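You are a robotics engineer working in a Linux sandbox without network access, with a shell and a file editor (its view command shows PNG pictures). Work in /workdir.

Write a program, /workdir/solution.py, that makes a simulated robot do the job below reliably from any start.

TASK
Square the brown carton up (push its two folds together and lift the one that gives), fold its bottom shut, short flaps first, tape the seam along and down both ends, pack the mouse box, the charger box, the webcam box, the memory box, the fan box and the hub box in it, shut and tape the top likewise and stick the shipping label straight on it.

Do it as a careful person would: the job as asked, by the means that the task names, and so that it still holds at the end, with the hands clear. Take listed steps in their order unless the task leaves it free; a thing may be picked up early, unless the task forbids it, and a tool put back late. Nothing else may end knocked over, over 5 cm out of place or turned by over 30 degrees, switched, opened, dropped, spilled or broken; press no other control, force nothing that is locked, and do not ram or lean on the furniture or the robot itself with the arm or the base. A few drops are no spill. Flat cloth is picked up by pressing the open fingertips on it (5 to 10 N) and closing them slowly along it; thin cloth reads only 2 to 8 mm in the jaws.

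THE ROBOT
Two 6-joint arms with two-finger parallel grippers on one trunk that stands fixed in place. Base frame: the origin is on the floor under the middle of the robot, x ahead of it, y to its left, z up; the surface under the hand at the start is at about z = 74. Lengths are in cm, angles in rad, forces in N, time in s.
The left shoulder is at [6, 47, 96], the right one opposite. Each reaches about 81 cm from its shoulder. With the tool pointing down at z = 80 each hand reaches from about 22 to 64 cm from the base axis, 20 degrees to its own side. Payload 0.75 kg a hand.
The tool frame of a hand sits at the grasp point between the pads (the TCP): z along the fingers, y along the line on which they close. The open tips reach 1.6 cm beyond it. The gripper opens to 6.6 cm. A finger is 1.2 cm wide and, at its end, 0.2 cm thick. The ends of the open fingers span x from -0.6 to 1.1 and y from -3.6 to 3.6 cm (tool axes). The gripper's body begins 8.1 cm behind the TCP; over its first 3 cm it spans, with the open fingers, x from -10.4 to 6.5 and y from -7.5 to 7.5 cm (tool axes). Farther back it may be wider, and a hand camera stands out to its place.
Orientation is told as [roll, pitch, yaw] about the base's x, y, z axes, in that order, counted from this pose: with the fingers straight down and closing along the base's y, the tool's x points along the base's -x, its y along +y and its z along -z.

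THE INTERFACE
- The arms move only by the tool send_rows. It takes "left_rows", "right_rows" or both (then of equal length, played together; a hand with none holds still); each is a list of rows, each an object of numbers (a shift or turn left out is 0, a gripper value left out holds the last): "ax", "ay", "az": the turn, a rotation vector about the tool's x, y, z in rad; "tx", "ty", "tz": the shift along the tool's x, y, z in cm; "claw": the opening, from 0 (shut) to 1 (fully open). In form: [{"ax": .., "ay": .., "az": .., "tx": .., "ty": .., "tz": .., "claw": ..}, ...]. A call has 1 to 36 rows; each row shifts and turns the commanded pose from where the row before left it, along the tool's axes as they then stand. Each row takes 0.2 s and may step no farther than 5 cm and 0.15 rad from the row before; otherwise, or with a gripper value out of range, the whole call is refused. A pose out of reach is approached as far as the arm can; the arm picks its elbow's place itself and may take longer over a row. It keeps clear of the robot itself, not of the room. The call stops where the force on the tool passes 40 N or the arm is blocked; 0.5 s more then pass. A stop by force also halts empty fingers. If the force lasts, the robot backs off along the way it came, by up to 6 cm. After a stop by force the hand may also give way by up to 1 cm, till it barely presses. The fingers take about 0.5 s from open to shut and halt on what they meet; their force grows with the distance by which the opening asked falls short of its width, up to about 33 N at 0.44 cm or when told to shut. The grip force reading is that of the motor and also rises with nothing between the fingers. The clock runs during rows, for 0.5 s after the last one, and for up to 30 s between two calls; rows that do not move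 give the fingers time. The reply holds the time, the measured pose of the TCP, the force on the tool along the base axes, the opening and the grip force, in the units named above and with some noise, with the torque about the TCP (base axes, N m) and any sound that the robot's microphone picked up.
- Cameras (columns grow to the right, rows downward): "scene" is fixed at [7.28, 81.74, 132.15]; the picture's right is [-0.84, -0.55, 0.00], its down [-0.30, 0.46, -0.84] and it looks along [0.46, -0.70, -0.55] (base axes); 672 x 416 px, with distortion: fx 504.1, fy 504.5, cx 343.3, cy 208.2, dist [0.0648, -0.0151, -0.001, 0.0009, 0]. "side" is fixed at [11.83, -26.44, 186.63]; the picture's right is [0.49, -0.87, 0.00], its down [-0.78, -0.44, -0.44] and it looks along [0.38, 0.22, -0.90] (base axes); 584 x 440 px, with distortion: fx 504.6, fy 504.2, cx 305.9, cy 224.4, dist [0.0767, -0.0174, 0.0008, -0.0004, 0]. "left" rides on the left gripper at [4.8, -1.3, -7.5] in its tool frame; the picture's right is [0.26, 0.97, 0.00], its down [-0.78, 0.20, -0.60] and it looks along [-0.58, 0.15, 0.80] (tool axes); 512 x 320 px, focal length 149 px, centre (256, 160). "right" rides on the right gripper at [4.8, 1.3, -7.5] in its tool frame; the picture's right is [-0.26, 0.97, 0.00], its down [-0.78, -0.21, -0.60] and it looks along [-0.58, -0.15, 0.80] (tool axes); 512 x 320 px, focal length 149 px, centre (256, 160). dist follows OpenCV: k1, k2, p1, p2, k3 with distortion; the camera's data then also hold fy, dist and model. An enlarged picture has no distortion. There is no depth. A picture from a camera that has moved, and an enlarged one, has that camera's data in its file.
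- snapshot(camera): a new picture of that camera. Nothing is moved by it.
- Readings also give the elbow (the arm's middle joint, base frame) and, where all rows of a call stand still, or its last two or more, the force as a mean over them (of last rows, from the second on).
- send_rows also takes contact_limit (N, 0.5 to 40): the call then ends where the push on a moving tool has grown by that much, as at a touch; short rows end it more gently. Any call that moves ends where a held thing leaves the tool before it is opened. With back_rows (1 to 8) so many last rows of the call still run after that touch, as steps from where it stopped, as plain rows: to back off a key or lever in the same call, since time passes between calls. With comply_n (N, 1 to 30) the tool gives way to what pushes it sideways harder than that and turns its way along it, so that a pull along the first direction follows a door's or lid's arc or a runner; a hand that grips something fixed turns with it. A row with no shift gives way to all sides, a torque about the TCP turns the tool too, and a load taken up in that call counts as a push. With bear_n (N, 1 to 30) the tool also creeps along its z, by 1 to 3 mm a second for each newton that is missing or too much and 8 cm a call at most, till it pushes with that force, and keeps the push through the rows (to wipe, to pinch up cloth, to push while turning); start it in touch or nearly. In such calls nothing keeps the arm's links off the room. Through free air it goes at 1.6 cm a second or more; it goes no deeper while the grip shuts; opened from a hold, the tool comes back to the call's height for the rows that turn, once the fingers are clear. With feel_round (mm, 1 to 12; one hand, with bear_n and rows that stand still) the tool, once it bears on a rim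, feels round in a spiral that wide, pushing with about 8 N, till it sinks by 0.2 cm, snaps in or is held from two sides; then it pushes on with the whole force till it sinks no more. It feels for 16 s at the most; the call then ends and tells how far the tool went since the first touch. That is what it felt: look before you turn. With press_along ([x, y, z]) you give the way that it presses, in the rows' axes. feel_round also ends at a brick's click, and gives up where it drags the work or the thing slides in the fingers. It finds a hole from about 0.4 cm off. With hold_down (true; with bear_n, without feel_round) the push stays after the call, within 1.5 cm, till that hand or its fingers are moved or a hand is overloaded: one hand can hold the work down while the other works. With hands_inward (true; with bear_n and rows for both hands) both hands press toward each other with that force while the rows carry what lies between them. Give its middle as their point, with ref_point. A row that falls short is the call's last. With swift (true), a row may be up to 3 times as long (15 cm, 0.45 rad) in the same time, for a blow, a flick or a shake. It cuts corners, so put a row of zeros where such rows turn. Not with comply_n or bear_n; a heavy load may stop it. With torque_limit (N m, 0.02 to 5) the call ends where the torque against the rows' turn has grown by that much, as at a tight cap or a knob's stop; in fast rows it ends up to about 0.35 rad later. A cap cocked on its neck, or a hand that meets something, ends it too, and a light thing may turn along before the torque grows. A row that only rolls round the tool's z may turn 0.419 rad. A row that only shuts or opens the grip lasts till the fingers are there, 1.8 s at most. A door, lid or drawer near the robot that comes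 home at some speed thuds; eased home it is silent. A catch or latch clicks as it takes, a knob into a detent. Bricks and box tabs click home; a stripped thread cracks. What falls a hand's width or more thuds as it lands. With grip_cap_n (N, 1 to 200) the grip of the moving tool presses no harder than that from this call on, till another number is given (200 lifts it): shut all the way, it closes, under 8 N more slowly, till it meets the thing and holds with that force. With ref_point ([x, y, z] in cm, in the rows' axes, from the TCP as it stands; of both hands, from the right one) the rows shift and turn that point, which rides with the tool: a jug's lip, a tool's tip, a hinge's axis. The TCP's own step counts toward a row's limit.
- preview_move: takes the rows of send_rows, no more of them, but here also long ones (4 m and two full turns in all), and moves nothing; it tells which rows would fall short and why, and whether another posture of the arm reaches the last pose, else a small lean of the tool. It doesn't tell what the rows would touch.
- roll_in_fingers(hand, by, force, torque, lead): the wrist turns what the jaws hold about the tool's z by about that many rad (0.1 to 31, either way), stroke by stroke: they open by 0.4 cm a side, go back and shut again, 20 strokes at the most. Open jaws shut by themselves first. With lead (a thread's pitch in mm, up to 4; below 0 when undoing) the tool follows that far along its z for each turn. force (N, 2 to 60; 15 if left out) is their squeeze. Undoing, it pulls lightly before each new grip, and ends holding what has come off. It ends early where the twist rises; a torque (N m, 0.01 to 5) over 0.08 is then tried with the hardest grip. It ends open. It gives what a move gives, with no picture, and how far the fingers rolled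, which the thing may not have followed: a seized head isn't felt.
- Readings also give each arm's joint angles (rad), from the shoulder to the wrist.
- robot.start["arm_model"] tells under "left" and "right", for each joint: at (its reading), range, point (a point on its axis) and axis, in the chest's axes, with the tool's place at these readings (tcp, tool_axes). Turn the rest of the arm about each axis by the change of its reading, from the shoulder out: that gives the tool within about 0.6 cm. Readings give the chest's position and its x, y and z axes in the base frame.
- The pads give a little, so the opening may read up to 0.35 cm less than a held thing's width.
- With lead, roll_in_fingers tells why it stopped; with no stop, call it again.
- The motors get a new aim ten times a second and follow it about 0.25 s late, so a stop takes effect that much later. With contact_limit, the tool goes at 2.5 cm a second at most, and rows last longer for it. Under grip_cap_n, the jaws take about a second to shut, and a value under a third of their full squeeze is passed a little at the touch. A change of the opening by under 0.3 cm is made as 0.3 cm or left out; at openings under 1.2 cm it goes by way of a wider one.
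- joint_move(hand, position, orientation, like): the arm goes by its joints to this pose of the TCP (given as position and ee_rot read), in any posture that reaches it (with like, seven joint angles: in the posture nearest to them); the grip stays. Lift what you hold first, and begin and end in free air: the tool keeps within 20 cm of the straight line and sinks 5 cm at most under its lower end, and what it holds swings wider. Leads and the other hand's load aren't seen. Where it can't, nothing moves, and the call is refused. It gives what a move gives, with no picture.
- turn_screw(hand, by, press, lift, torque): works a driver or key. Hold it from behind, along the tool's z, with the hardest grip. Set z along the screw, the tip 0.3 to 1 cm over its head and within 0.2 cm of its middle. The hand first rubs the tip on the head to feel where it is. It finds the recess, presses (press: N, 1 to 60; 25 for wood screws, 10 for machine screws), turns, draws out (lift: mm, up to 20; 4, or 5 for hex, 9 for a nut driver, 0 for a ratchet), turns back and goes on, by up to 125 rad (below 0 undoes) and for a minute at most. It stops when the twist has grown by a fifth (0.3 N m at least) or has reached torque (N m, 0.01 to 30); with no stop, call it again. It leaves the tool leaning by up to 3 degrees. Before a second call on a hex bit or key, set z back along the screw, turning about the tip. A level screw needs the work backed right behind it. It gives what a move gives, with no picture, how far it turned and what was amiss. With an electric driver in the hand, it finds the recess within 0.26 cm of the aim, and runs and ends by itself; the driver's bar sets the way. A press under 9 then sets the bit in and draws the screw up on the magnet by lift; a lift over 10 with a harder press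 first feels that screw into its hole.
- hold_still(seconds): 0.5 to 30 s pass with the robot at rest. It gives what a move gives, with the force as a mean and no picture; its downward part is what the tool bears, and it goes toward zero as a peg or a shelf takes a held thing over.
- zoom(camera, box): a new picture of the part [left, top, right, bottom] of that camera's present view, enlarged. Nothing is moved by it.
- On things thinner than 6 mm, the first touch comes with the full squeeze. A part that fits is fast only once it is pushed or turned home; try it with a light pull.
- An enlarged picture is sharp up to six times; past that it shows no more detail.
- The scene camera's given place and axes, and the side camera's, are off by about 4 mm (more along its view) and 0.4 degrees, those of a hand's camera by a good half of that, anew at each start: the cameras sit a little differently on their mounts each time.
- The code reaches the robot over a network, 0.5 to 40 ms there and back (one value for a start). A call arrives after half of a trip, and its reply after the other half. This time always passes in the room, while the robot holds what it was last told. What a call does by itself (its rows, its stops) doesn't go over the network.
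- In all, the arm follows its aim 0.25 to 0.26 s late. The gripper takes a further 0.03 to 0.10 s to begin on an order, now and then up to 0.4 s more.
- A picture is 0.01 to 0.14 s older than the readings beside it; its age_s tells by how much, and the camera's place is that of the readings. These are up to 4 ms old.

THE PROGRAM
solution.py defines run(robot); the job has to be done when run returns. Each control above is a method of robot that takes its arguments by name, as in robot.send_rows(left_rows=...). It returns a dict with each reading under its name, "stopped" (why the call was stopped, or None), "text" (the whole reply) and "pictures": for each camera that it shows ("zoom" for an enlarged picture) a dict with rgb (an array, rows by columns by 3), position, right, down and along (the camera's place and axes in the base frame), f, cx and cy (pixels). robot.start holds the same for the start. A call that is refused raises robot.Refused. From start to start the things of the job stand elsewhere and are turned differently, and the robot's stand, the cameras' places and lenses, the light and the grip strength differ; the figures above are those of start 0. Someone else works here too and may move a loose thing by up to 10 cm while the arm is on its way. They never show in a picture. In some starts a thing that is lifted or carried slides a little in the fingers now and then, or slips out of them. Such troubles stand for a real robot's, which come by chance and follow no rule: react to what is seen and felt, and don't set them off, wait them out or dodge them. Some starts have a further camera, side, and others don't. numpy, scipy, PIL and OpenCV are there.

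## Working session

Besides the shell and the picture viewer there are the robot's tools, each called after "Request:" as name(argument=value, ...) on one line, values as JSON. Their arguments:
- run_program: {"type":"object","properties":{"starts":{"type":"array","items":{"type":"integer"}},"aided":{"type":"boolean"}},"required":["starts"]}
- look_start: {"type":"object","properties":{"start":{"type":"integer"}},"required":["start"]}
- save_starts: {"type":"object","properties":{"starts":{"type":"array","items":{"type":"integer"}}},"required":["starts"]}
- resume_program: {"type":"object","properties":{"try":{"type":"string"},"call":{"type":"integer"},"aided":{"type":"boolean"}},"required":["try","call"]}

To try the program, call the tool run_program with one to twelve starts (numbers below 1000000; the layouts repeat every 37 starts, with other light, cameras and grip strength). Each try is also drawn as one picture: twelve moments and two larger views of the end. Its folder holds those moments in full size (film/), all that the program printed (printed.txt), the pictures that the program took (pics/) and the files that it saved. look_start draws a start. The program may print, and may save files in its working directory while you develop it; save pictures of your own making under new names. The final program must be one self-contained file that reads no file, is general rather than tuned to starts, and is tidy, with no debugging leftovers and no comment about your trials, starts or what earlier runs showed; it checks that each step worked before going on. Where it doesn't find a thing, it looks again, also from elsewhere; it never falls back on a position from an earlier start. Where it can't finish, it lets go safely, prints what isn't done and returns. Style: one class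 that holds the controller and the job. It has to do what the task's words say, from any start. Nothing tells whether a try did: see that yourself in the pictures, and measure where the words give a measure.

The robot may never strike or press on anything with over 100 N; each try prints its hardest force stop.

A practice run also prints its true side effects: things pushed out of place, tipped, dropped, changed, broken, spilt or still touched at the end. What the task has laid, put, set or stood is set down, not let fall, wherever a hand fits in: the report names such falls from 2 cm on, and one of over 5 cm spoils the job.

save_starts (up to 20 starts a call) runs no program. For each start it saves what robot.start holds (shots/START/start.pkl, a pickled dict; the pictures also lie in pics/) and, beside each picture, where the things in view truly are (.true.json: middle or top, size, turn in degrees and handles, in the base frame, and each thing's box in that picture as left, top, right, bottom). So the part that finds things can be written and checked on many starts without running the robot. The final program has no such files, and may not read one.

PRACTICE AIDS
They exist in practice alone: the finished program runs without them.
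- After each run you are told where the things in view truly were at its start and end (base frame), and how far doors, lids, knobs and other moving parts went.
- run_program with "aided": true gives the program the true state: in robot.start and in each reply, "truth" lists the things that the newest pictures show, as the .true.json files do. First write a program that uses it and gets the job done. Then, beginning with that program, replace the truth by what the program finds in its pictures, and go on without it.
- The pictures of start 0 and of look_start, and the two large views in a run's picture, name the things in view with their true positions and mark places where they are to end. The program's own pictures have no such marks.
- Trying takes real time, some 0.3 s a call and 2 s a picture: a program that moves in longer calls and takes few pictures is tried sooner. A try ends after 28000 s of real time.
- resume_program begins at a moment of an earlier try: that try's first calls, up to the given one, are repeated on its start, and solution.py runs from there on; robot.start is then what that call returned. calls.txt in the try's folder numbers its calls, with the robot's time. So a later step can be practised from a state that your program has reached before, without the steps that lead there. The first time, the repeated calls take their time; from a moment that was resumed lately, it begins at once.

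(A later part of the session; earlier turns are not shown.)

```bash
cd /workdir && sed -n 258,504p p/g_job.py
```

```text
        rise = (25, 15, 1.9), (35, 14.5, 1.3), (45, 14, .9), (55, 14, .6), (65, 14, .6), (78, 14, .6)
        self.move({LEFT: [at_fold(1, -11, 1 + angle / 78, max(.35, np.radians(angle - 38))) for angle, _, _ in rise],
                   RIGHT: [under_wall(*step) for step in rise]}, 4, frame)
        frame = shifted(frame, min(0, self.stand_place[1] + 11 - frame[0][1]) * ACROSS)
        self.move({LEFT: [at_fold(1, -11, 2, .7)], RIGHT: [under_wall(*rise[-1])]}, 4, frame)
        self.wait(3)
        self.move({RIGHT: [under_wall(angle, 14) for angle in (60, 45, 30, 21)]}, 5, frame)
        self.move({LEFT: [at_fold(1, -14, 5, .6), at_fold(1, -16, 14, .5)]}, 10, frame)
        self.things['carton'].pose, self.things['carton'].angles[0] = frame, np.radians(58)
        if self.find('carton', HANDS, [0]).angles[0] > np.radians(78):
            raise RuntimeError('neither fold gives')

    def bend_past_square(self, push):
        """Pins the lying carton down, and holds its wall at this angle till the creases have set."""
        frame = self.hover('carton', {LEFT: [pinning(8, 3), pinning(0)]}, 0)
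        self.move({LEFT: [pinning(4, 2), pinning(2)]}, 8, frame)
        self.settle(LEFT, within=.3)
        self.move({LEFT: [pinning(-.2)]}, 3, frame)
        angles = np.linspace(80 - np.degrees(self.things['carton'].angles[0]), push, 16)
        sweep = [under_wall(angles[0], 18)] + [under_wall(angle) for angle in angles]
        self.approach(RIGHT, sweep, frame, FULL_OPENING)
        self.move({RIGHT: sweep}, 8, frame)
        self.wait(10)
        self.move({RIGHT: [under_wall(angle) for angle in np.linspace(push, 60, 10)]}, 8, frame)
        self.move({LEFT: [pinning(2), pinning(6, 3), pinning(20, 3)],
                   RIGHT: [under_wall(55, radius) for radius in (14, 17, 22)]}, 8, frame)
        self.things['carton'].angles[0] = 0

    def square_up(self):
        if self.things['carton'].angles[0] > np.radians(78):
            self.break_open()
        push = 142.
        for _ in range(5):
            self.bend_past_square(push)
            carton = self.find('carton', [RIGHT], [0])
            if carton.angles[0] < np.radians(2.5):
                place, axes = compose(carton.pose, lying_middle(carton.angles[0]))
                self.things['carton'] = thing('tube', place, 0, carton.angles, axes)
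                return
            push += min(np.degrees(carton.angles[0]), 6)
        raise RuntimeError('the carton does not stay square')

    # ------------------------------------------------------------ folding

    def pinch(self, hand):
        """Takes the tube by the flap of its left wall."""
        side = SIDE[hand]
        frame = self.hover('carton', {hand: [pinching(side, 5.5), pinching(side)]}, 5)
        self.move({hand: [pinching(side, 3)]}, 10, frame)
        self.settle(hand)
        self.move({hand: [pinching(side)]}, 6, frame)
        self.grip(hand, 0)
        if not .1 < self.width(hand) < .6:
            raise RuntimeError('the flap is not in the fingers')
        self.hold(hand, 'carton')

    def let_go_of_flap(self, hand):
        self.release(hand, 4.6)
        self.move({hand: [compose(self.aim(hand), (-6 * UP, np.eye(3)))]}, 10)

    def carry_tube(self, hand, poses):
        self.move({hand: [compose(pose, pinching(SIDE[hand])) for pose in poses[:-1]]}, 8)
        self.move({hand: [compose(poses[-1], pinching(SIDE[hand]))]}, 4)

    def stand_up(self):
        self.park(LEFT)
        self.pinch(RIGHT)
        place, axes = self.things['carton'].pose
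        standing = self.stand_place + (TABLE + REST_HEIGHT['tube'] + .1) * UP, turn(-UP * SQUARE)
        halfway = at_height((place + standing[0]) / 2, 92), axes @ turn(-.5 * AHEAD)
        self.carry_tube(RIGHT, [(place + 4 * UP, axes), halfway, shifted(standing, 4 * UP), standing])
        self.let_go_of_flap(RIGHT)
        self.things['carton'].pose = shifted(standing, -.1 * UP)
        self.find('carton', [RIGHT], [0])

    def fold_short_flap(self, hand):
        """Bends a short flap of the tube in, so far that it stays shut, while the other hand holds the tube."""
        side, index = SIDE[hand], 2 if hand == LEFT else 1
        out = -side * AHEAD
        start = shifted(at_short_corner(side, 0, 6.8, 6.55), 1.5 * out)
        for push in 161, 165, 168:
            sweep = [at_short_corner(side, *step) for step in ((50, 6.3), (70, 5.5), (90,), (115,), (135,), (push,))]
            frame = self.things['carton'].pose
            self.approach(hand, [shifted(start, 6 * UP + 1.5 * out), start] + sweep, frame, 0)
            self.move({hand: [start]}, 12, frame)
            self.settle(hand)
            self.move({hand: [at_short_corner(side, angle, 6.8, 6.55) for angle in (0, 25)]}, 3, frame)
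            self.move({hand: sweep}, 8, frame)
            self.wait(16)
            self.move({hand: [at_short_corner(side, *step) for step in ((120,), (90,), (40,), (15, 12))]}, 10, frame)
            self.things['carton'].angles[index] = np.radians(87)
            if self.find('carton', [hand], [0, index]).angles[index] > np.radians(82):
                return
        raise RuntimeError('a short flap does not stay down')

    def fold_bottom_short_flaps(self):
        self.pinch(RIGHT)
        self.fold_short_flap(LEFT)
        self.let_go_of_flap(RIGHT)
        self.park(RIGHT)
        self.pinch(LEFT)
        self.fold_short_flap(RIGHT)
        self.park(RIGHT)
        place = self.things['carton'].pose[0]
        poses = [(place + 1.5 * UP, turn(UP * np.radians(yaw))) for yaw in (-90, -60, -30, 0)]
        end = at_height(self.tape_place, TABLE + REST_HEIGHT['tube']), poses[-1][1]
        self.carry_tube(LEFT, poses + [shifted(end, 1.5 * UP), end])
        self.let_go_of_flap(LEFT)
        self.things['carton'].pose = end
        self.find('carton', [LEFT], [0])

    def close_long_flaps(self):
        """Folds the long flaps down from both sides; the left hand stays across the seam."""
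        runs = {}
        for hand, side in SIDE.items():
            if self.things['carton'].angles[3:].max() < -.5:
                runs[hand] = [shifted(at_long_edge(side, -90), 3 * side * ACROSS + rise * UP) for rise in (9, 0)]
                runs[hand] += [at_long_edge(side, angle) for angle in range(-90, 1, 15)]
            else:
                runs[hand] = [shifted(folding_long_flap(side, 0), vec(0, out * side, rise))
                              for out, rise in ((4, 8), (1.5, .5))]
            runs[hand] += [folding_long_flap(side, angle) for angle in (5, 15, 30, 45, 60, 75, 90)]
        frame = self.hover('carton', runs, 0)
        self.move({hand: run[1:2] for hand, run in runs.items()}, 10, frame)
        self.settle(*HANDS)
        self.move({hand: run[2:] for hand, run in runs.items()}, 4.5, frame)
        self.move({LEFT: [behind_long_flap(1, 90, radius, -.3) for radius in (7.2, 9.2)]}, 3, frame)
        self.move({LEFT: [behind_long_flap(1, 90, 9.2, down) for down in (.3, 2.3)],
                   RIGHT: [behind_long_flap(-1, 90, radius, down) for radius, down in ((4.3, -.6), (3, -2))]}, 3, frame)
        self.move({RIGHT: [behind_long_flap(-1, 90, -7.5, -8)]}, 15, frame)
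        self.things['carton'].angles[1:] = SQUARE
        if not self.tape_on_seam:
            self.check_seam()

    def check_seam(self):
        """Makes sure that the right hand sees the dark line where the long flaps meet."""
        place, axes = self.find('carton', [RIGHT], [0]).pose
        points = place + grid(LID * UP, 9.5, 4, .1)[:, ::10] @ axes.T
        for view in self.look(place + LID * UP, 16, [RIGHT], fixed=False):
            seen = in_sight(view, points.reshape(-1, 3)).reshape(points.shape[:2]).all(0)
            shades = sample(view.shades.mean(2), project(view, points))
            darkness = cv2.morphologyEx(shades, cv2.MORPH_BLACKHAT, np.ones((15, 1), 'u1')).max(0)
            if seen.any() and np.median(darkness[seen]) < .1:
                raise RuntimeError('the long flaps do not shut')

    def clamp_and_turn(self, start, end, height):
        """Takes the carton between the fingertips of both hands and tips it a quarter turn toward the robot."""
        def both(*steps):
            return {hand: [clamping(side, *step) for step in steps] for hand, side in SIDE.items()}

        self.move(both((start, SQUARE, 2.5), (start, SQUARE, 1)))
        self.settle(*HANDS)
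        self.move(both((start, SQUARE, -.6)), 3)
        self.move(both((at_height(start, height), SQUARE, -.6), (at_height(end, height), 0, -.6)), 8)
        self.move(both((end, 0, -.6)), 5)
        self.move(both((end, 0, 2)), 4)

    def turn_over(self):
        grip, crate = vec(2, 0, .7), at_height(self.packing_place, TABLE + REST_HEIGHT['crate'])
        steps = (grip + 10 * UP, SQUARE, 5), (grip, SQUARE, 0), (grip, 0, 0)
        runs = {hand: [clamping(side, *step) for step in steps] for hand, side in SIDE.items()}
        frame = self.hover('carton', runs, 5.3)
        halfway = at_height(crate - 2.5 * AHEAD, 87.2)
        self.clamp_and_turn(compose(frame, (grip, np.eye(3)))[0], halfway, 95)
        again = halfway + 3.9 * AHEAD
        self.move({hand: [clamping(side, again + rise * UP, roll, 2.5) for roll, rise in ((0, 3), (SQUARE, 3))]
                   for hand, side in SIDE.items()})
        end = crate + vec(-2, 0, 3.3)
        self.clamp_and_turn(again, end, 92)
        self.move({hand: [clamping(side, end + 16 * UP, 0, 8)] for hand, side in SIDE.items()})
        self.things['carton'], self.tape_on_seam = thing('crate', crate, 0, np.zeros(5)), False
        self.find('carton', HANDS)

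    def bend_flaps(self, pose_at, angles, seconds, leave):
        """Bends two opposite flaps of the open carton with both hands, and holds them till they have set."""
        runs = {hand: [shifted(pose_at(side, angles[0]), 7 * UP)] + [pose_at(side, angle) for angle in angles]
                for hand, side in SIDE.items()}
        frame = self.hover('carton', runs, 0)
        self.move({hand: run[1:2] for hand, run in runs.items()}, 12, frame)
        self.settle(*HANDS)
        self.move({hand: run[2:] for hand, run in runs.items()}, 6, frame)
        self.wait(seconds)
        self.move({hand: [pose_at(side, angle) for angle in leave] + [shifted(pose_at(side, leave[-1] * .75), 8 * UP)]
                   for hand, side in SIDE.items()}, 8, frame)

    def spread_long_flaps(self):
        self.bend_flaps(inside_long_flap, np.linspace(15, -150, 12), 4, (-110, -85, -60))
        self.things['carton'].angles[3:] = -SQUARE
        if self.find('carton', HANDS, [3, 4]).angles[3:].max() > np.radians(-70):
            raise RuntimeError('a long flap does not stay out')

    def fold_top_short_flaps(self):
        for push in 150, 154:
            self.bend_flaps(at_short_middle, np.linspace(-15, push, 9), 18, (85, 60))
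            self.things['carton'].angles[1:3] = np.radians(87)
            if self.find('carton', HANDS, [1, 2]).angles[1:3].min() > np.radians(82):
                return
        raise RuntimeError('a short flap does not stay down')

    def shove_to_tape_place(self):
        self.park(RIGHT)
        frame = self.hover('carton', {LEFT: [shifted(shoving(12), 12 * UP), shoving(12), shoving(-10)]}, FULL_OPENING)
        end = vec(frame[0][0], self.tape_place[1], frame[0][2]), np.eye(3)
        self.move({LEFT: [shoving(12), shoving(1)]}, 10, frame)
        self.settle(LEFT)
        self.move({LEFT: [compose(frame, shoving(0)), compose(end, shoving(0))]}, 4)
        self.move({LEFT: [shoving(12), shifted(shoving(12), 12 * UP)]}, 10, end)
        self.things['carton'].pose = end
        self.find('carton', [LEFT])

    # ------------------------------------------------------------ tape and label

    def rearing_way(self, home):
        """The way up from the gun's place that has most room and does not overtax the shoulder."""
        others = np.vstack([PLATFORM, self.solids('gun')])
        points = np.vstack([lattice(shape('gun', ())[0], 3), hand_points(AT_HANDLE, 2)])
        hanging = compose((self.tape_place + vec(0, -20, 93), np.eye(3)), rolling(9, 0, 10))

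        def way_along(pull, swing):
            """From that swing on, it swings no more than the wrist needs."""
            way = [home]
            for share, rise in (.2, 0), (.4, 0), (.6, 0), (.8, 0), (1, 0), (1, 4), (1, 9):
                for swing in np.arange(swing, 2, .1):
                    pose = compose(home, reared(share * pull + rise * UP, 1.1 * share + .015 * rise, swing))
                    if backward(RIGHT, compose(pose, AT_HANDLE), self.error[RIGHT], margin=.1) is not None:
                        break
                way.append(pose)
            return way + [hanging]

        def merit(way):
            tools = [compose(pose, AT_HANDLE) for pose in way]
            if self.posture(RIGHT, tools) is None:
                return -99
            levers = [norm((np.array([place - WRIST_TO_TOOL * axes[:, 2], place]) - SHOULDER[RIGHT])[:, :2])
                      for place, axes in tools]
            room = min(gap_between(place + points @ axes.T, others) for place, axes in filled(way)[2:])
            return min(room, 2) - .3 * max(0, np.max(np.dot(levers, (1.53, .85))) - 125)

        pulls = itertools.product((0, -.15, -.3), (14, 18, 22, 26, 30), (0, .15, -.15, .3, .45))
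        ways = (way_along(-length * mix(AHEAD, ACROSS, angle), swing) for swing, length, angle in pulls)
        return max(ways, key=merit)

    def grip_gun(self, load):
        left_at = self.things['gun'].pose
        frame = self.close_in(RIGHT, 'gun', AT_HANDLE, 4.6, 5)
        if norm(frame[0] - left_at[0]) > 2.5:
            self.gun_home = frame
```

```bash
cd /workdir && cat p/d_poses.py p/b_things.py
```

```text
# ---------------------------------------------------------------- where the hands go
# These poses are in the axes of the thing that is worked on. A side is 1 for the left hand and -1
# for the right one. The angles of walls, flaps and the tape gun are in degrees here.

def at_fold(side, along, height, lean):
    """Open fingers at a fold of the flat carton, leaning away from it."""
    return fingertips(vec(along, 0, height), mix(-UP, side * AHEAD, lean), -side * AHEAD)


def under_wall(angle, radius=13., push=0.):
    """Open fingers behind the wall that rises from the flat carton."""
    along, _, height = radius * mix(AHEAD, UP, np.radians(angle))
    return at_fold(-1, HALF_LENGTH - push + along, CARD + height, min(1.1, .55 + .35 * np.radians(angle)))


def pinning(height, back=0.):
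    """Shut fingers that hold the lying carton down by its lowest flap."""
    way = mix(ACROSS, AHEAD, .4)
    return fingertips(vec(-2, -12.1, height) - back * way, mix(-UP, way, .87), -UP)


def pinching(side, back=0.):
    """Fingers round the upper flap of the tube's left wall."""
    axes = axes_from(mix(-UP, side * AHEAD, .6), -side * AHEAD)
    return vec(-4 * side, 8.15 + .22 * back, 11.4) - back * axes[:, 2], axes


def beside_flap(hinge, out, angle, radius, proud):
    """A point off the outer face of a flap that has turned inward by the angle."""
    return hinge + radius * mix(UP, -out, np.radians(angle)) + proud * mix(out, UP, np.radians(angle))


def at_short_corner(side, angle, radius=5., across=5.8):
    """Shut fingers behind a short flap, near the wall that the other hand holds."""
    out = -side * AHEAD
    point = beside_flap(vec(-10.9 * side, across, SHORT_HINGE), out, angle, radius, .45)
    return fingertips(point, .35 * ACROSS - UP - (.45 if angle < 126 else .2) * out, -ACROSS)


def at_short_middle(side, angle):
    """Shut fingers behind the middle of a short flap: the far one for the left hand."""
    point = beside_flap(vec(10.9 * side, -.5 * side, SHORT_HINGE), side * AHEAD, angle, 5.5, .5)
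    return fingertips(point, mix(-UP, -side * ACROSS, .45), -side * ACROSS)


def leaning(side, point, lean=1.):
    """Shut fingers that lean out to their own side, flat face down."""
    return fingertips(point, mix(-UP, -side * ACROSS, lean), -AHEAD)


def behind_long_flap(side, angle, radius, down=0.):
    return leaning(side, beside_flap(vec(-2, 7.85 * side, LONG_HINGE - down), side * ACROSS, angle, radius, .33))


def folding_long_flap(side, angle):
    """Both hands need the same long lever, or the carton slides off; at the end the right one makes way."""
    radii, downs = ((6.4, 6), (0, .75)) if side > 0 else ((6.7, 4.55), (0, 1.8))
    radius, down = np.interp(angle, (45, 90), radii), np.interp(angle, (45, 90), downs)
    return behind_long_flap(side, angle, radius, down)


def inside_long_flap(side, angle):
    point = beside_flap(vec(0, 7.85 * side, LONG_HINGE), side * ACROSS, angle, 6, -.35)
    return leaning(side, point, .3 - .12 * np.radians(angle))


def at_long_edge(side, angle):
    """A finger's face against the free edge of a long flap that is spread outward."""
    lean = np.interp(angle, (-90, -60, -30), (.8, .58, .4))
    edge = beside_flap(vec(-2, 8.15 * side, LONG_HINGE), side * ACROSS, angle, FLAP, 0)
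    return leaning(side, edge + 3 * mix(-UP, -side * ACROSS, lean - .26), lean)


def clamping(side, point, roll, gap):
    """Open fingertips square on a long wall, beside the point."""
    axes = turn(ACROSS * (roll + .15)) @ axes_from(-side * ACROSS, -UP)
    return point + side * (HALF_WIDTH + CARD + gap + TIP) * ACROSS, axes


def shoving(gap):
    """Open fingertips low on the left wall."""
    return fingertips(vec(0, 8.6 + gap, -.6), -ACROSS - .36 * UP, -UP)


AT_HANDLE = vec(-4.8, -1.7, 0), DOWNWARD


def rolling(along, height, tilt, skew=0.):
    """The tape gun, hanging with its roller over the seam; the skew sets in as it tilts back."""
    axes = turn(UP * skew * max(0, tilt - 10) / 50) @ axes_from(-ACROSS, mix(-UP, AHEAD, np.radians(tilt)))
    return vec(along, 0, LID + height) - axes @ ROLLER, axes


def reared(pull, pitch, swing):
    """The tape gun in the axes of its place: raised on its tip, pulled along, and swung round its roll."""
    tip, raised = ROLLER + vec(.65, 0, -2.9), turn(pitch * ACROSS)
    axes = turn(-swing * UP) @ raised
    return tip + pull + raised @ (ROLL - tip) - axes @ ROLL, axes


# The way of the label's near end: off the feeder, and down on the carton round the place of its far edge.
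LABEL_EDGE = vec(5.7, -4.05, LID)
PEELING = [vec(along - 4.3, 0, rise)
           for along, rise in ((-4, 7), (-3, 0), (0, 0), (0, 1.1), (.7, 3), (2.5, 7), (4, 13))]
LAYING = [LABEL_EDGE + radius * mix(-AHEAD, UP, np.radians(angle))
          for angle, radius in ((65, 15), (55, 12), (47, 9.8), (35, 9.8), (22, 9.7), (11.5, 9.5))]


def at_label(point, swing):
    """Fingers above and below the near end of a label."""
    axes = axes_from(mix(AHEAD, -UP, .6), -ACROSS) @ turn(ACROSS * swing)
    return point - TIP * axes[:, 2], axes


def gripping(size, flip, lift, shift, tilt=0., roll=0., skew=0.):
    """Fingers round a box, and their opening; None if they do not fit it so."""
    across = size[(flip + 1) % 2]
    need = across / np.cos(skew) + 1.3 * abs(np.tan(skew)) + 1.6 * abs(np.tan(roll))
    axes = turn(UP * (flip * SQUARE + skew)) @ turn(AHEAD * roll) @ turn(ACROSS * tilt) @ DOWNWARD
    opening = min(FULL_OPENING, need + 1.8)
    height = max(lift, .35 + .6 * abs(axes[2, 0]) + opening / 2 * abs(axes[2, 1]), size[2] - 2.2)
    if need > 6.15 or height + across / 2 * abs(axes[2, 1]) > size[2] - .6:
        return None
    tip = (height - size[2] / 2) * UP - shift * mix(AHEAD, ACROSS, flip * SQUARE)
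    return (tip - TIP * axes[:, 2], axes), opening


def awkwardness(lean):
    return np.abs(lean) @ (1, 3, 2)


LEANS = sorted(np.radians(list(itertools.product((0, -12, 12, -24, 24, -35, 35, -45, 45, -52, 52), (0, -8, 8, -15, 15),
                                                 (0, -12, 12, -24, 24)))), key=awkwardness)

# How each box is packed, in this order: where the middle of its bottom comes to lie, the way of its
# long side, the way that it leans in the hand and by how many degrees, and where it is held (height
# and shift). The low boxes lie at the ends, under the short flaps.
PACKING = {name: SimpleNamespace(place=vec(*place), way=way, out=out, lean=np.radians(lean),
                                 lift=lift, shift=shift, aside=aside)
           for name, place, way, out, lean, lift, shift, aside in (
               ('hub', (6.2, 3.3, 0), ACROSS, AHEAD, 25, 1.1, -2.2, 0),
               ('fan', (7.15, -4, 0), ACROSS, AHEAD, 25, 1.1, 1.3, 0),
               ('memory', (-6.5, -1.5, 0), ACROSS, -AHEAD, 25, .8, 0, 0),
               ('webcam', (0, 5.5, 0), -AHEAD, ACROSS, 15, 3.2, 1.8, -1.2),
               ('mouse', (0, -3.05, -.2), ACROSS, AHEAD, 0, 1.6, 0, 1.4),
               ('charger', (0, -2.5, 3.6), ACROSS, AHEAD, 0, 1.2, 0, 0))}
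FLOOR = -4.4


def packed(name):
    """The pose in the carton at which a box is let go: on its inner edge, if it leans."""
    plan, size = PACKING[name], BOXES[name]
    lean = turn(np.cross(plan.out, UP) * plan.lean)
    edge = plan.place + FLOOR * UP - size[1] / 2 * plan.out
    return edge + lean @ (size[1] * plan.out + size[2] * UP) / 2, lean @ turn(UP * heading(plan.way))

# ---------------------------------------------------------------- the things
# A thing has a kind, a pose and, if it is the carton, the angles of its shear and of its upper
# flaps (far, near, left, right: 0 is upright, a quarter turn is shut).

BOXES = {'hub': vec(7.4, 3.6, 2.4), 'fan': vec(5.5, 5.5, 2.4), 'memory': vec(8, 4.2, 2),
         'webcam': vec(7, 5, 4.6), 'mouse': vec(9.6, 5.6, 3.8), 'charger': vec(9, 4.8, 3.4)}
HALF_LENGTH, HALF_WIDTH, CARD, FLAP = 11., 8., .3, 8.1
SHORT_HINGE, LONG_HINGE, LID = 4.7, 5.1, 5.35
SQUARE = np.pi / 2
LABEL = vec(11.4, 7.6, .02)
ROLL, ROLLER = vec(3.6, .85, 0), vec(14.15, -5.05, 0)
REST_HEIGHT = {'lying': 0., 'tube': 13.1, 'crate': 5.2, 'gun': 2.9, 'feeder': 7.5}


def thing(kind, place, yaw=0., angles=(), axes=None):
    return SimpleNamespace(kind=kind, pose=(vec(*place), turn(UP * yaw) if axes is None else axes), angles=vec(*angles))


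def carton_solids(angles, lower):
    """Walls and flaps round the carton's middle: x along the long walls, z along the tube."""
    across = mix(ACROSS, AHEAD, angles[0])
    walls = ((HALF_LENGTH * AHEAD, across, HALF_WIDTH, SHORT_HINGE),
             (-HALF_LENGTH * AHEAD, -across, HALF_WIDTH, SHORT_HINGE),
             (HALF_WIDTH * across, -AHEAD, HALF_LENGTH, LONG_HINGE),
             (-HALF_WIDTH * across, AHEAD, HALF_LENGTH, LONG_HINGE))
    solids = []
    for (middle, along, half, hinge), upper in zip(walls, angles[1:]):
        out = np.cross(along, UP)
        solids.append(block((0, -half, -hinge), (CARD, half, hinge), (middle, axes_from(UP, out))))
        for up, angle in ((UP, upper), (-UP, lower)):
            pose = middle + CARD / 2 * out + hinge * up, axes_from(mix(up, -out, angle), mix(out, up, angle))
            solids.append(block((-CARD / 2, .2 - half, 0), (CARD / 2, half - .2, FLAP), pose))
    return np.array(solids)


def lying_middle(shear):
    """The pose of the tube in the axes of the wall that it lies on."""
    return HALF_WIDTH * mix(UP, AHEAD, shear) + (CARD + .05) * UP, turn(AHEAD * SQUARE)


def drum(middle, radius, half):
    return [block((-.96 * radius, -.27 * radius, -half), (.96 * radius, .27 * radius, half), (middle, turn(UP * angle)))
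            for angle in np.arange(6) * np.pi / 6]


def shape(kind, angles):
    """A thing's solids and edges in its own axes, and those of the solids that have its colour."""
    if kind == 'gun':
        handle = np.array([block((-15.3, -2.65, -1.55), (-2.6, -.75, 1.55))])
        painted = np.vstack([handle, drum(ROLL, 5.4, 2.4)])
        rings = (ROLL + 2.4 * UP, 5.4), (ROLL - 2.4 * UP, 5.4), (ROLL + 2.45 * UP, 3.8), (ROLLER + 2.7 * UP, 1.1, 8)
        edges = np.vstack([box_edges(handle)] + [ring_edges(*ring) for ring in rings])
        return np.vstack([painted, drum(ROLLER, 1.2, 2.7)[::2]]), edges, painted
    if kind == 'feeder':
        solids = np.array([block(-LABEL / 2, LABEL / 2), block((-2.4, -5.95, -7.5), (8.4, 5.95, -.2))])
        return solids, box_edges(solids), solids[:1]
    if kind == 'label':
        solids = np.array([block(-LABEL / 2, LABEL / 2)])
    elif kind in BOXES:
        solids = np.array([block(-BOXES[kind] / 2, BOXES[kind] / 2)])
    else:
        solids = carton_solids(angles, SQUARE if kind == 'crate' else 0)
    if kind == 'lying':
        solids = placed(solids, lying_middle(angles[0]))
    return solids, box_edges(solids, 2.5 if len(solids) == 1 else 4), solids


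def solids_of(item):
    return placed(shape(item.kind, item.angles)[0], item.pose)


def nudged(item, by):
    """The thing shifted and turned along its own axes, with its angles changed."""
    place, axes = compose(item.pose, (by[:3], turn(by[3:6])))
    return thing(item.kind, place, angles=item.angles + by[6:], axes=axes)
```

```bash
cd /workdir && cat p/e_arms.py p/f_look.py
```

```text
# ---------------------------------------------------------------- the robot at work

TABLE_TOP = np.array([block((10, -90, 70), (110, 90, TABLE))])
BACKDROP = np.array([block((72, -90, TABLE), (110, 90, 130))])
CARRYING_HEIGHT = 93.
RETRIES = 5


def finger_points(opening):
    return np.array([(x * (.6 + .29 * back), side * (opening / 2 + outer * (.25 + .27 * back)), TIP - back)
                     for back in (0, 1.2, 2.5, 4, 5.5, 7.1) for x in (-1, 0, 1) for side in (-1, 1)
                     for outer in (0, 1)])


BODY_POINTS = lattice(HAND_BODY, 3.8)


def hand_points(pose, opening):
    return pose[0] + np.vstack([finger_points(opening), BODY_POINTS]) @ pose[1].T


def gap_between(points, solids):
    return distances(points, solids).min(initial=99)


def steps_needed(start, end, speed):
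    turned = norm(turn_of(end[1] @ start[1].T))
    return int(max(norm(end[0] - start[0]) / (.2 * speed), turned / min(.12, .012 * speed))) + 1


def straight(start, end, count):
    """Poses in even steps after the start, up to the end."""
    spin = turn_of(end[1] @ start[1].T)
    return [(start[0] + share * (end[0] - start[0]), turn(share * spin) @ start[1])
            for share in np.arange(1, count + 1) / count]


def filled(poses):
    return poses[:1] + [pose for start, end in zip(poses, poses[1:])
                        for pose in straight(start, end, steps_needed(start, end, 15))]


def apart(first, second):
    """How far two poses differ; a tenth of a radian counts as a centimetre."""
    return max(norm(first[0] - second[0]), 10 * norm(turn_of(first[1] @ second[1].T)))


def lifted(pose, height):
    return at_height(pose[0], height), pose[1]


class Packer:
    """Keeps what is known of the arms, the cameras and the things, and does the job step by step."""

    def __init__(self, robot):
        self.robot, self.reading, self.cameras = robot, robot.start, robot.start['pictures']
        self.error = {camera: np.zeros(len(NO_ERROR) if camera in HANDS else 6) for camera in self.cameras}
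        self.mount = {camera: view_of(camera, picture, None, None).told for camera, picture in self.cameras.items()}
        self.arm = {hand: SimpleNamespace(held=None, grasp=None, load=0., way=np.zeros(6)) for hand in HANDS}
        for hand in HANDS:
            self.mount[hand] = compose(inverse(forward(hand, self.joints(hand))[0]), self.mount[hand])
            self.take_over(hand)
        self.things, self.wood, self.tape_on_seam = {}, dict.fromkeys(self.cameras, 255 * WOOD), False
        self.wood_end = self.gun_home = self.handle_width = self.swing = None
        self.flat_place = self.stand_place = self.tape_place = self.packing_place = None

    # ------------------------------------------------------------ moving

    def joints(self, hand):
        return np.delete(self.reading[hand + '_joint angles'], 2) * MIRROR[hand]

    def width(self, hand):
        return self.reading[hand + '_width']

    def tool(self, hand, joints):
        return forward(hand, joints, self.error[hand])[0]

    def at(self, hand):
        return self.tool(hand, self.joints(hand))

    def aim(self, hand):
        return self.tool(hand, self.arm[hand].wish)

    def lag(self, hand):
        """How far the tool is kept from its aim."""
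        return self.at(hand)[0] - self.aim(hand)[0]

    def take_over(self, hand):
        """Goes on from where the arm is."""
        arm = self.arm[hand]
        arm.wish, arm.bias, arm.synced = self.joints(hand), np.zeros(6), False
        arm.command = forward(hand, arm.wish)[0]

    def heed(self, reading):
        """Takes in the reply to a move."""
        self.reading = reading
        for hand, arm in self.arm.items():
            if arm.held:
                self.things[arm.held].pose = compose(self.at(hand), arm.grasp)
        if reading['stopped'] or 'out of reach' in reading['text']:
            for hand in HANDS:
                self.take_over(hand)
            raise RuntimeError(f"the arm stopped short ({reading['stopped'] or 'out of reach'})")

    def sync(self, hand):
        """In free air, brings the arm by its joints to the commanded pose that is kept here."""
        arm = self.arm[hand]
        (place, axes), arm.synced = arm.command, False
        with contextlib.suppress(self.robot.Refused):
            self.heed(self.robot.joint_move(hand=hand, position=place.tolist(),
                                            like=np.insert(arm.wish * MIRROR[hand], 2, 0).tolist(),
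                                            orientation=Rotation.from_matrix(axes @ DOWNWARD).as_euler('xyz').tolist()))
            arm.synced = True

    def row(self, hand, joints):
        """The row that brings the arm to these joint angles, for all its sag and friction."""
        arm = self.arm[hand]
        sag, friction = sag_and_friction(hand, joints, arm.load)
        arm.way = np.clip(arm.way + 4 * (joints - arm.wish) / friction, -1, 1)
        arm.bias, arm.wish = arm.bias * np.exp(-1.5 * np.abs(joints - arm.wish).max()), joints
        shift, axes = compose(inverse(arm.command), forward(hand, joints - sag + arm.way * friction + arm.bias)[0])
        spin = turn_of(axes)
        share = 1 / max(1, norm(shift) / 4.95, norm(spin) / .148)
        arm.command = compose(arm.command, (share * shift, turn(share * spin)))
        return dict(zip(('tx', 'ty', 'tz', 'ax', 'ay', 'az'), (share * np.r_[shift, spin]).tolist()))

    def play(self, paths, opening=None):
        """Sends the arms along equally long lists of joint angles."""
        for start in range(0, max(map(len, paths.values())), 36):
            rows = {hand + '_rows': [self.row(hand, joints) for joints in path[start:start + 36]]
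                    for hand, path in paths.items()}
            for hand_rows in rows.values() if opening is not None else ():
                hand_rows[0]['claw'] = float(np.clip(opening / FULL_OPENING, 0, 1))
            self.heed(self.robot.send_rows(**rows))

    def wait(self, seconds):
        self.reading = self.robot.hold_still(seconds=seconds)

    def grip(self, hand, opening):
        self.play({hand: [self.arm[hand].wish] * 4}, opening)

    def hold(self, hand, name, load=0.):
        arm = self.arm[hand]
        arm.held, arm.grasp, arm.load = name, compose(inverse(self.at(hand)), self.things[name].pose), load

    def release(self, hand, opening):
        self.arm[hand].held, self.arm[hand].load = None, 0.
        self.grip(hand, opening)

    def holding(self, hand, pose):
        """The tool pose that gives the held thing this pose."""
        return compose(pose, inverse(self.arm[hand].grasp))

    def settle(self, *hands, within=.2):
        """In free air, trims the command till the tools are at their aims."""
        for _ in range(3):
            astray = [hand for hand in hands if norm(self.lag(hand)) > within
                      or norm(turn_of(self.at(hand)[1].T @ self.aim(hand)[1])) > .015]
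            if not astray:
                return
            for hand in astray:
                arm = self.arm[hand]
                miss = arm.wish - self.joints(hand)
                miss *= np.abs(miss) > .0012
                way = np.where(miss, np.sign(miss), arm.way)
                caution = .3 * (way - arm.way) * sag_and_friction(hand, arm.wish, arm.load)[1]
                arm.bias, arm.way = arm.bias + miss.clip(-.03, .03) - caution, way
            self.play({hand: [self.arm[hand].wish] * 2 for hand in astray})

    def track(self, hand, poses, joints):
        """The joint angles for a run of close poses; None if the arm cannot follow it."""
        path = [joints]
        for pose in poses:
            path.append(backward(hand, pose, self.error[hand], path[-1]))
            if path[-1] is None or np.abs(path[-1] - path[-2]).max() > .9:
                return None
        return path[1:]

    def posture(self, hand, poses):
        """Joint angles at the first pose from which the arm can go through them all; None if there are none."""
        first = backward(hand, poses[0], self.error[hand], margin=-9)
        if first is None:
            return None
        flipped = np.r_[first[:3], wrap(first[3] + np.pi), -first[4], wrap(first[5] + np.pi)]
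        run = filled(poses)
        paths = filter(None, (self.track(hand, run, joints) for joints in (first, flipped)))
        return max(paths, key=lambda path: min(.09, np.min([path - LOWEST, HIGHEST - path])), default=[None])[0]

    def move(self, goals, speed=15., frame=(np.zeros(3), np.eye(3))):
        """Takes the tools through their lists of poses, in straight lines and in step."""
        runs = {hand: [self.aim(hand)] for hand in goals}
        for poses in zip(*goals.values()):
            ends = dict(zip(goals, (compose(frame, pose) for pose in poses)))
            count = max(steps_needed(runs[hand][-1], ends[hand], speed) for hand in goals)
            for hand in goals:
                runs[hand] += straight(runs[hand][-1], ends[hand], count)
        paths = {hand: self.track(hand, run[1:], self.arm[hand].wish) for hand, run in runs.items()}
        if None in paths.values():
            raise RuntimeError('a pose is out of reach')
        self.play(paths)

    def solids(self, *without):
        return np.vstack([NOTHING] + [solids_of(item) for name, item in self.things.items() if name not in without])

    def arm_solids(self, hand):
        return arm_solids(hand, self.joints(hand), self.error[hand], self.width(hand))

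    def obstacles(self, hand):
        other = RIGHT if hand == LEFT else LEFT
        return np.vstack([TABLE_TOP, BACKDROP, PLATFORM, self.arm_solids(other), self.solids(self.arm[hand].held)])

    def joint_line(self, hand, start, end):
        """Joint angles in even steps that fit in rows."""
        count = int(np.abs(end - start).max() / .125) + 1
        while True:
            path = list(np.linspace(start, end, count + 1))
            poses = [self.tool(hand, joints) for joints in path]
            worst = max(max(norm(a[0] - b[0]) / 4.2, norm(turn_of(a[1].T @ b[1])) / .125)
                        for a, b in zip(poses, poses[1:]))
            if worst <= 1:
                return path[1:]
            count = int(count * worst) + 1

    def route(self, hand, goal):
        """Joint angles that lead to the goal, clear of all that is known."""
        arm, obstacles = self.arm[hand], self.obstacles(hand)
        carried = [lattice(placed(shape(self.things[arm.held].kind, ())[0], arm.grasp), 3)] if arm.held else []
        local = np.vstack([finger_points(self.width(hand)), BODY_POINTS] + carried)

        def gaps(joints):
            (place, axes), elbow, wrist, _ = forward(hand, joints, self.error[hand])
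            return np.minimum(distances(place + local @ axes.T, obstacles).min(1),
                              distances(np.linspace(elbow, wrist, 7), obstacles).min(1) - 5)

        def above(joints):
            pose = self.tool(hand, joints)
            inward = unit(at_height(SHOULDER[hand] - pose[0], 0))
            ways = 6 * UP, 14 * UP + 4 * inward, 24 * UP + 10 * inward, 8 * UP - 8 * pose[1][:, 2], 10 * UP - 3 * inward
            found = (backward(hand, shifted(pose, way), self.error[hand], joints) for way in ways)
            return [()] + [(tuple(joints),) for joints in found if joints is not None]

        @functools.lru_cache(None)
        def leg(start, end, margin):
            path = self.joint_line(hand, vec(*start), vec(*end))
            return path if all((gaps(joints) >= np.minimum(margin, least)).all() for joints in path) else None

        least = np.minimum(gaps(arm.wish), gaps(goal)) - .3
        middle, dice = (arm.wish + goal) / 2, np.random.default_rng(0)
        scattered = middle - vec(0, .4, 0, 0, 0, 0) + dice.normal(0, .4, (12, 6))
        vias = [PARK * MIRROR[hand], *scattered.clip(LOWEST + .1, HIGHEST - .1)]
        routes = [(tuple(arm.wish), *out, *via, *back, tuple(goal)) for out, via, back in
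                  itertools.product(above(arm.wish), [()] + [(tuple(via),) for via in vias], above(goal))]
        routes.sort(key=lambda stops: norm(np.diff(stops, axis=0) * (2, 2, 2, 1, 1, .5)).sum())
        for margin, stops in itertools.product((3, 1.3, .2), routes):
            if all(leg(*ends, margin) for ends in zip(stops, stops[1:])):
                return [joints for ends in zip(stops, stops[1:]) for joints in leg(*ends, margin)]
        raise RuntimeError('the arm finds no free way')

    def pass_straight_wrist(self, hand, path):
        """Rows steer the wrist badly while it is straight, so the arm goes by its joints there if it can."""
        before = copy.copy(self.arm[hand])
        for joints in path:
            self.row(hand, joints)
        self.sync(hand)
        if not self.arm[hand].synced:
            self.arm[hand] = before
            self.play({hand: path})
            if np.abs(self.joints(hand) - path[-1]).max() > .5:
                self.take_over(hand)
                raise RuntimeError('the arm does not get past its straight wrist')

    def travel(self, hand, goal, opening=None):
        if np.abs(goal - self.arm[hand].wish).max() > 1e-3 or opening is not None:
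            path = self.route(hand, goal) + [goal]
            for bent, part in itertools.groupby(path, lambda joints: joints is goal or abs(joints[4]) > .25):
                if bent:
                    self.play({hand: list(part)}, opening)
                else:
                    self.pass_straight_wrist(hand, list(part))
        if not self.arm[hand].synced:
            self.sync(hand)

    def approach(self, hand, poses, frame=(np.zeros(3), np.eye(3)), opening=None):
        """Travels to the first pose, in a posture from which the others can be followed."""
        goal = self.posture(hand, [compose(frame, pose) for pose in poses])
        if goal is None:
            raise RuntimeError('a pose is out of reach')
        self.travel(hand, goal, opening)

    def park(self, *hands):
        for hand in hands:
            self.travel(hand, PARK * MIRROR[hand])

    # ------------------------------------------------------------ looking

    def picture(self, camera, box):
        joints = self.joints(camera) if camera in HANDS else None
        hidden = np.vstack([PLATFORM] + [grown(self.arm_solids(hand), .3) for hand in HANDS])
        view = view_of(camera, self.robot.zoom(camera=camera, box=box)['pictures']['zoom'], joints, hidden)
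        view.pose = camera_pose(view, self.error[camera])
        view.wood = wood_in(view, grown(self.solids(), 1), self.wood[camera])
        return view

    def look(self, point, radius, hands=(), fixed=True):
        """Enlarged pictures of what is round the point, from these hands and from the fixed cameras."""
        views = []
        for camera, picture in self.cameras.items():
            if camera in hands or fixed and camera not in HANDS:
                eye, axes = compose(self.at(camera), self.mount[camera]) if camera in HANDS else self.mount[camera]
                local, size = (point - eye) @ axes, vec(*picture['rgb'].shape[1::-1])
                scale = picture['f'] / max(local[2], 1)
                middle, half = local[:2] * scale + (picture['cx'], picture['cy']), radius * scale * vec(1.3, 1)
                low, high = np.clip([middle - half, middle + half], 0, size)
                if local[2] > 1 and (high - low).min() > 12:
                    views.append(self.picture(camera, np.r_[low, high].astype(int).tolist()))
        return views

    def look_around(self):
        """Pictures of the whole table, from the fixed cameras and from many postures of the free hands."""
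        free = [hand for hand in HANDS if not self.arm[hand].held]
        self.park(*free)
        views = [view for point in ((48, 38, 76), (62, 3, 82), (48, -36, 76)) for view in self.look(vec(*point), 24)]
        for hand in free:
            for joints in CALIBRATION_POSTURES * MIRROR[hand]:
                if gap_between(hand_points(self.tool(hand, joints), FULL_OPENING), self.solids()) > 4:
                    self.travel(hand, joints)
                    self.wait(.5)
                    views.append(self.picture(hand, [76, 0, 436, 225]))
            self.park(hand)
        return views

    def peer(self, hand, eyes, point, radius):
        """Pictures of the point from the first of these places that the hand's camera can reach, if there is one."""
        obstacles = self.obstacles(hand)
        for eye, roll in itertools.product(eyes, np.radians((0, 30, -30, 60, -60, 90, -90, 120, -120, 150, -150, 180))):
            axes = axes_from(point - eye, np.cross(point - eye, UP)) @ turn(UP * roll) @ turn(-.35 * AHEAD)
            pose = compose((eye, axes), inverse(self.mount[hand]))
            joints = backward(hand, pose, self.error[hand], margin=.1)
            if joints is not None and gap_between(hand_points(pose, FULL_OPENING), obstacles) > 2:
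                self.travel(hand, joints, FULL_OPENING)
                return self.look(point, radius, [hand], fixed=False)
        return []

    def spot(self, name, item, views, half=None, loose=(), slack=0.):
        """The thing as the views show it, near its place or in a field round that; None if they do not."""
        axes = np.abs(item.pose[1].T)
        freedom = np.r_[axes @ ON_TABLE[:3], axes @ ON_TABLE[3:], [.1 * (i in loose) for i in range(len(item.angles))]]
        match = best_match(item, views, self.solids(name), freedom, half)
        if not match:
            return None
        needed = .8 if name == 'carton' else .85 if apart(match.pose, item.pose) < 2 else .97
        return match if match.rating + slack > needed else None

    def find(self, name, hands=(), loose=()):
        """Looks where a thing is expected, then round about, then from many places."""
        item = self.things[name]
        ends = corners(solids_of(item)).reshape(-1, 3)
        middle, radius = ends.mean(0), norm(np.ptp(ends, axis=0)) * .45 + 3
        match = (self.spot(name, item, self.look(middle, radius, hands), None, loose)
                 or self.spot(name, item, self.look(middle, radius + 12, hands), (13, 13), loose)
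                 or self.spot(name, item, self.look_around(), (35, 60), loose))
        if not match:
            raise RuntimeError(f'the {name} is not to be seen')
        self.things[name] = thing(match.kind, match.pose[0], 0, match.angles, match.pose[1])
        for hand, arm in self.arm.items():
            if arm.held == name:
                self.hold(hand, name, arm.load)
        return self.things[name]

    def find_fallen(self, name, hand):
        """Looks for a thing that has slipped out of the hand: on the table, or on or in the carton."""
        place, axes = self.things[name].pose
        rest = TABLE + (BOXES[name][2] / 2 if name in BOXES else REST_HEIGHT[name])
        guesses = [thing(name, at_height(place, rest + height), heading(axes[:, 0])) for height in (0, .9, 3.2, 4.5)]
        self.things[name], carton = guesses[0], solids_of(self.things['carton'])
        views = self.look(guesses[0].pose[0], 20, [hand], fixed=False)
        self.park(hand)
        views += self.look(guesses[0].pose[0], 20)

        def supported(place):
            return (place[2] < rest + .5) == (gap_between(at_height(place, TABLE + .4)[None], carton) > .5)

        matches = [self.spot(name, guess, views, (14, 14)) for guess in guesses]
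        matches = [match for match in matches if match and supported(match.pose[0])]
        if matches:
            place, axes = max(matches, key=lambda match: match.rating).pose
            self.things[name] = thing(name, place, axes=axes)

    def hover(self, name, runs, opening=None):
        """Brings the hands to the first of their poses at a thing, and makes sure that it is there."""
        for _ in range(4):
            before = self.things[name].pose
            for hand, poses in runs.items():
                self.approach(hand, poses, before, opening)
            after = self.find(name, list(runs)).pose
            if apart(before, after) < 2:
                return after
        raise RuntimeError(f'the {name} does not stay in place')

    def close_in(self, hand, name, grasp, opening, height):
        """Brings the open fingers close above their place on a thing, and makes sure that it is still there."""
        for _ in range(3):
            frame = self.hover(name, {hand: [shifted(grasp, (height + 4) * UP), grasp]}, opening)
            self.move({hand: [shifted(grasp, height * UP)]}, 10, frame)
            self.settle(hand)
            if apart(frame, self.find(name, [hand]).pose) < .6:
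                return frame
        raise RuntimeError(f'the {name} does not stay in place')

    def gauge(self, hand, freedom):
        """Looks how the held thing sits in the fingers; it may also have pivoted between them."""
        arm = self.arm[hand]
        item, others = self.things[arm.held], self.solids(arm.held)
        radius = norm(np.ptp(corners(solids_of(item)).reshape(-1, 3), axis=0)) / 2 + 3
        views = self.look(item.pose[0], radius, [hand])
        images = [evidence(view, item, others) for view in views]

        def pivoted(angle):
            place, axes = compose(self.at(hand), compose((0 * UP, turn(ACROSS * angle)), arm.grasp))
            match = fit(thing(item.kind, place, axes=axes), views, others, freedom, (2., 1., .5))
            colour = search(match, views, images, 0, [0])[1]
            match.rating = match.quality + colour / 2 - (0 if angle == 0 else .14 if colour > .35 else 9)
            return match

        match = max(map(pivoted, .09 * np.arange(-5, 6)), key=lambda match: match.rating)
        if match.quality > .5:
            item.pose = match.pose
            self.hold(hand, arm.held, arm.load)

    def learn_table(self, views, solids):
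        """Learns the colour that the wood has in each camera, and where it gives way to the white table on the left."""
        for camera in self.cameras:
            colours = [table_colours(view, solids) for view in views if view.camera == camera]
            self.wood[camera] = np.median(np.vstack([255 * WOOD] + colours), 0)
        for view in views:
            view.wood = wood_in(view, solids, self.wood[view.camera])
        images = [balanced(view)[1] for view in views]
        for strip in grid(vec(50, 58, TABLE), 18, 16, 1):
            self.wood_end = strip[0, 1]
            saturation = np.concatenate([sample(image, project(view, strip)[None])[0][in_sight(view, strip, solids)]
                                         for view, image in zip(views, images)])
            if np.sum(saturation < .16) > .7 * len(saturation):
                break

    def survey(self):
        """Calibrates arms and cameras against each other, and finds the things."""
        for hand in HANDS:
            self.sync(hand)
        self.things = {}
        views = self.look_around()
        rays = matched_rays(views)
        if adjust(views, self.error, rays, (.08, .04, .02, .01, .005, .003)) < 100:
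            raise RuntimeError('the cameras share too little to be calibrated')

        def locate(name, guess, half):
            match = self.spot(name, guess, views, half, slack=.2)
            if not match:
                raise RuntimeError(f'the {name} is not to be seen')
            self.things[name] = match

        flat = thing('lying', (40, 8, TABLE), -SQUARE, (np.radians(88), 0, 0, 0, 0))
        self.learn_table(views, grown(solids_of(flat), 4))
        locate('carton', flat, (22, 25))
        self.learn_table(views, grown(self.solids(), 1))
        locate('gun', thing('gun', (44, -32, TABLE + REST_HEIGHT['gun'])), (20, 28))
        locate('feeder', thing('feeder', (52, -46, TABLE + REST_HEIGHT['feeder'])), (26, 24))
        for name in 'mouse', 'webcam', 'memory', 'fan', 'charger', 'hub':
            guess = thing(name, (52, self.wood_end / 2 - 14, TABLE + BOXES[name][2] / 2))
            locate(name, guess, (24, self.wood_end / 2 + 10))
        for _ in range(2):
            adjust(views, self.error, rays, (.003, .002), list(self.things.values()))
            for name, item in self.things.items():
                self.things[name] = fit(item, views, self.solids(name), np.r_[ON_TABLE, 0 * item.angles], (.6, .4))
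        self.things = {name: thing(item.kind, item.pose[0], 0, item.angles, item.pose[1])
                       for name, item in self.things.items()}
        self.lay_out_work()
```

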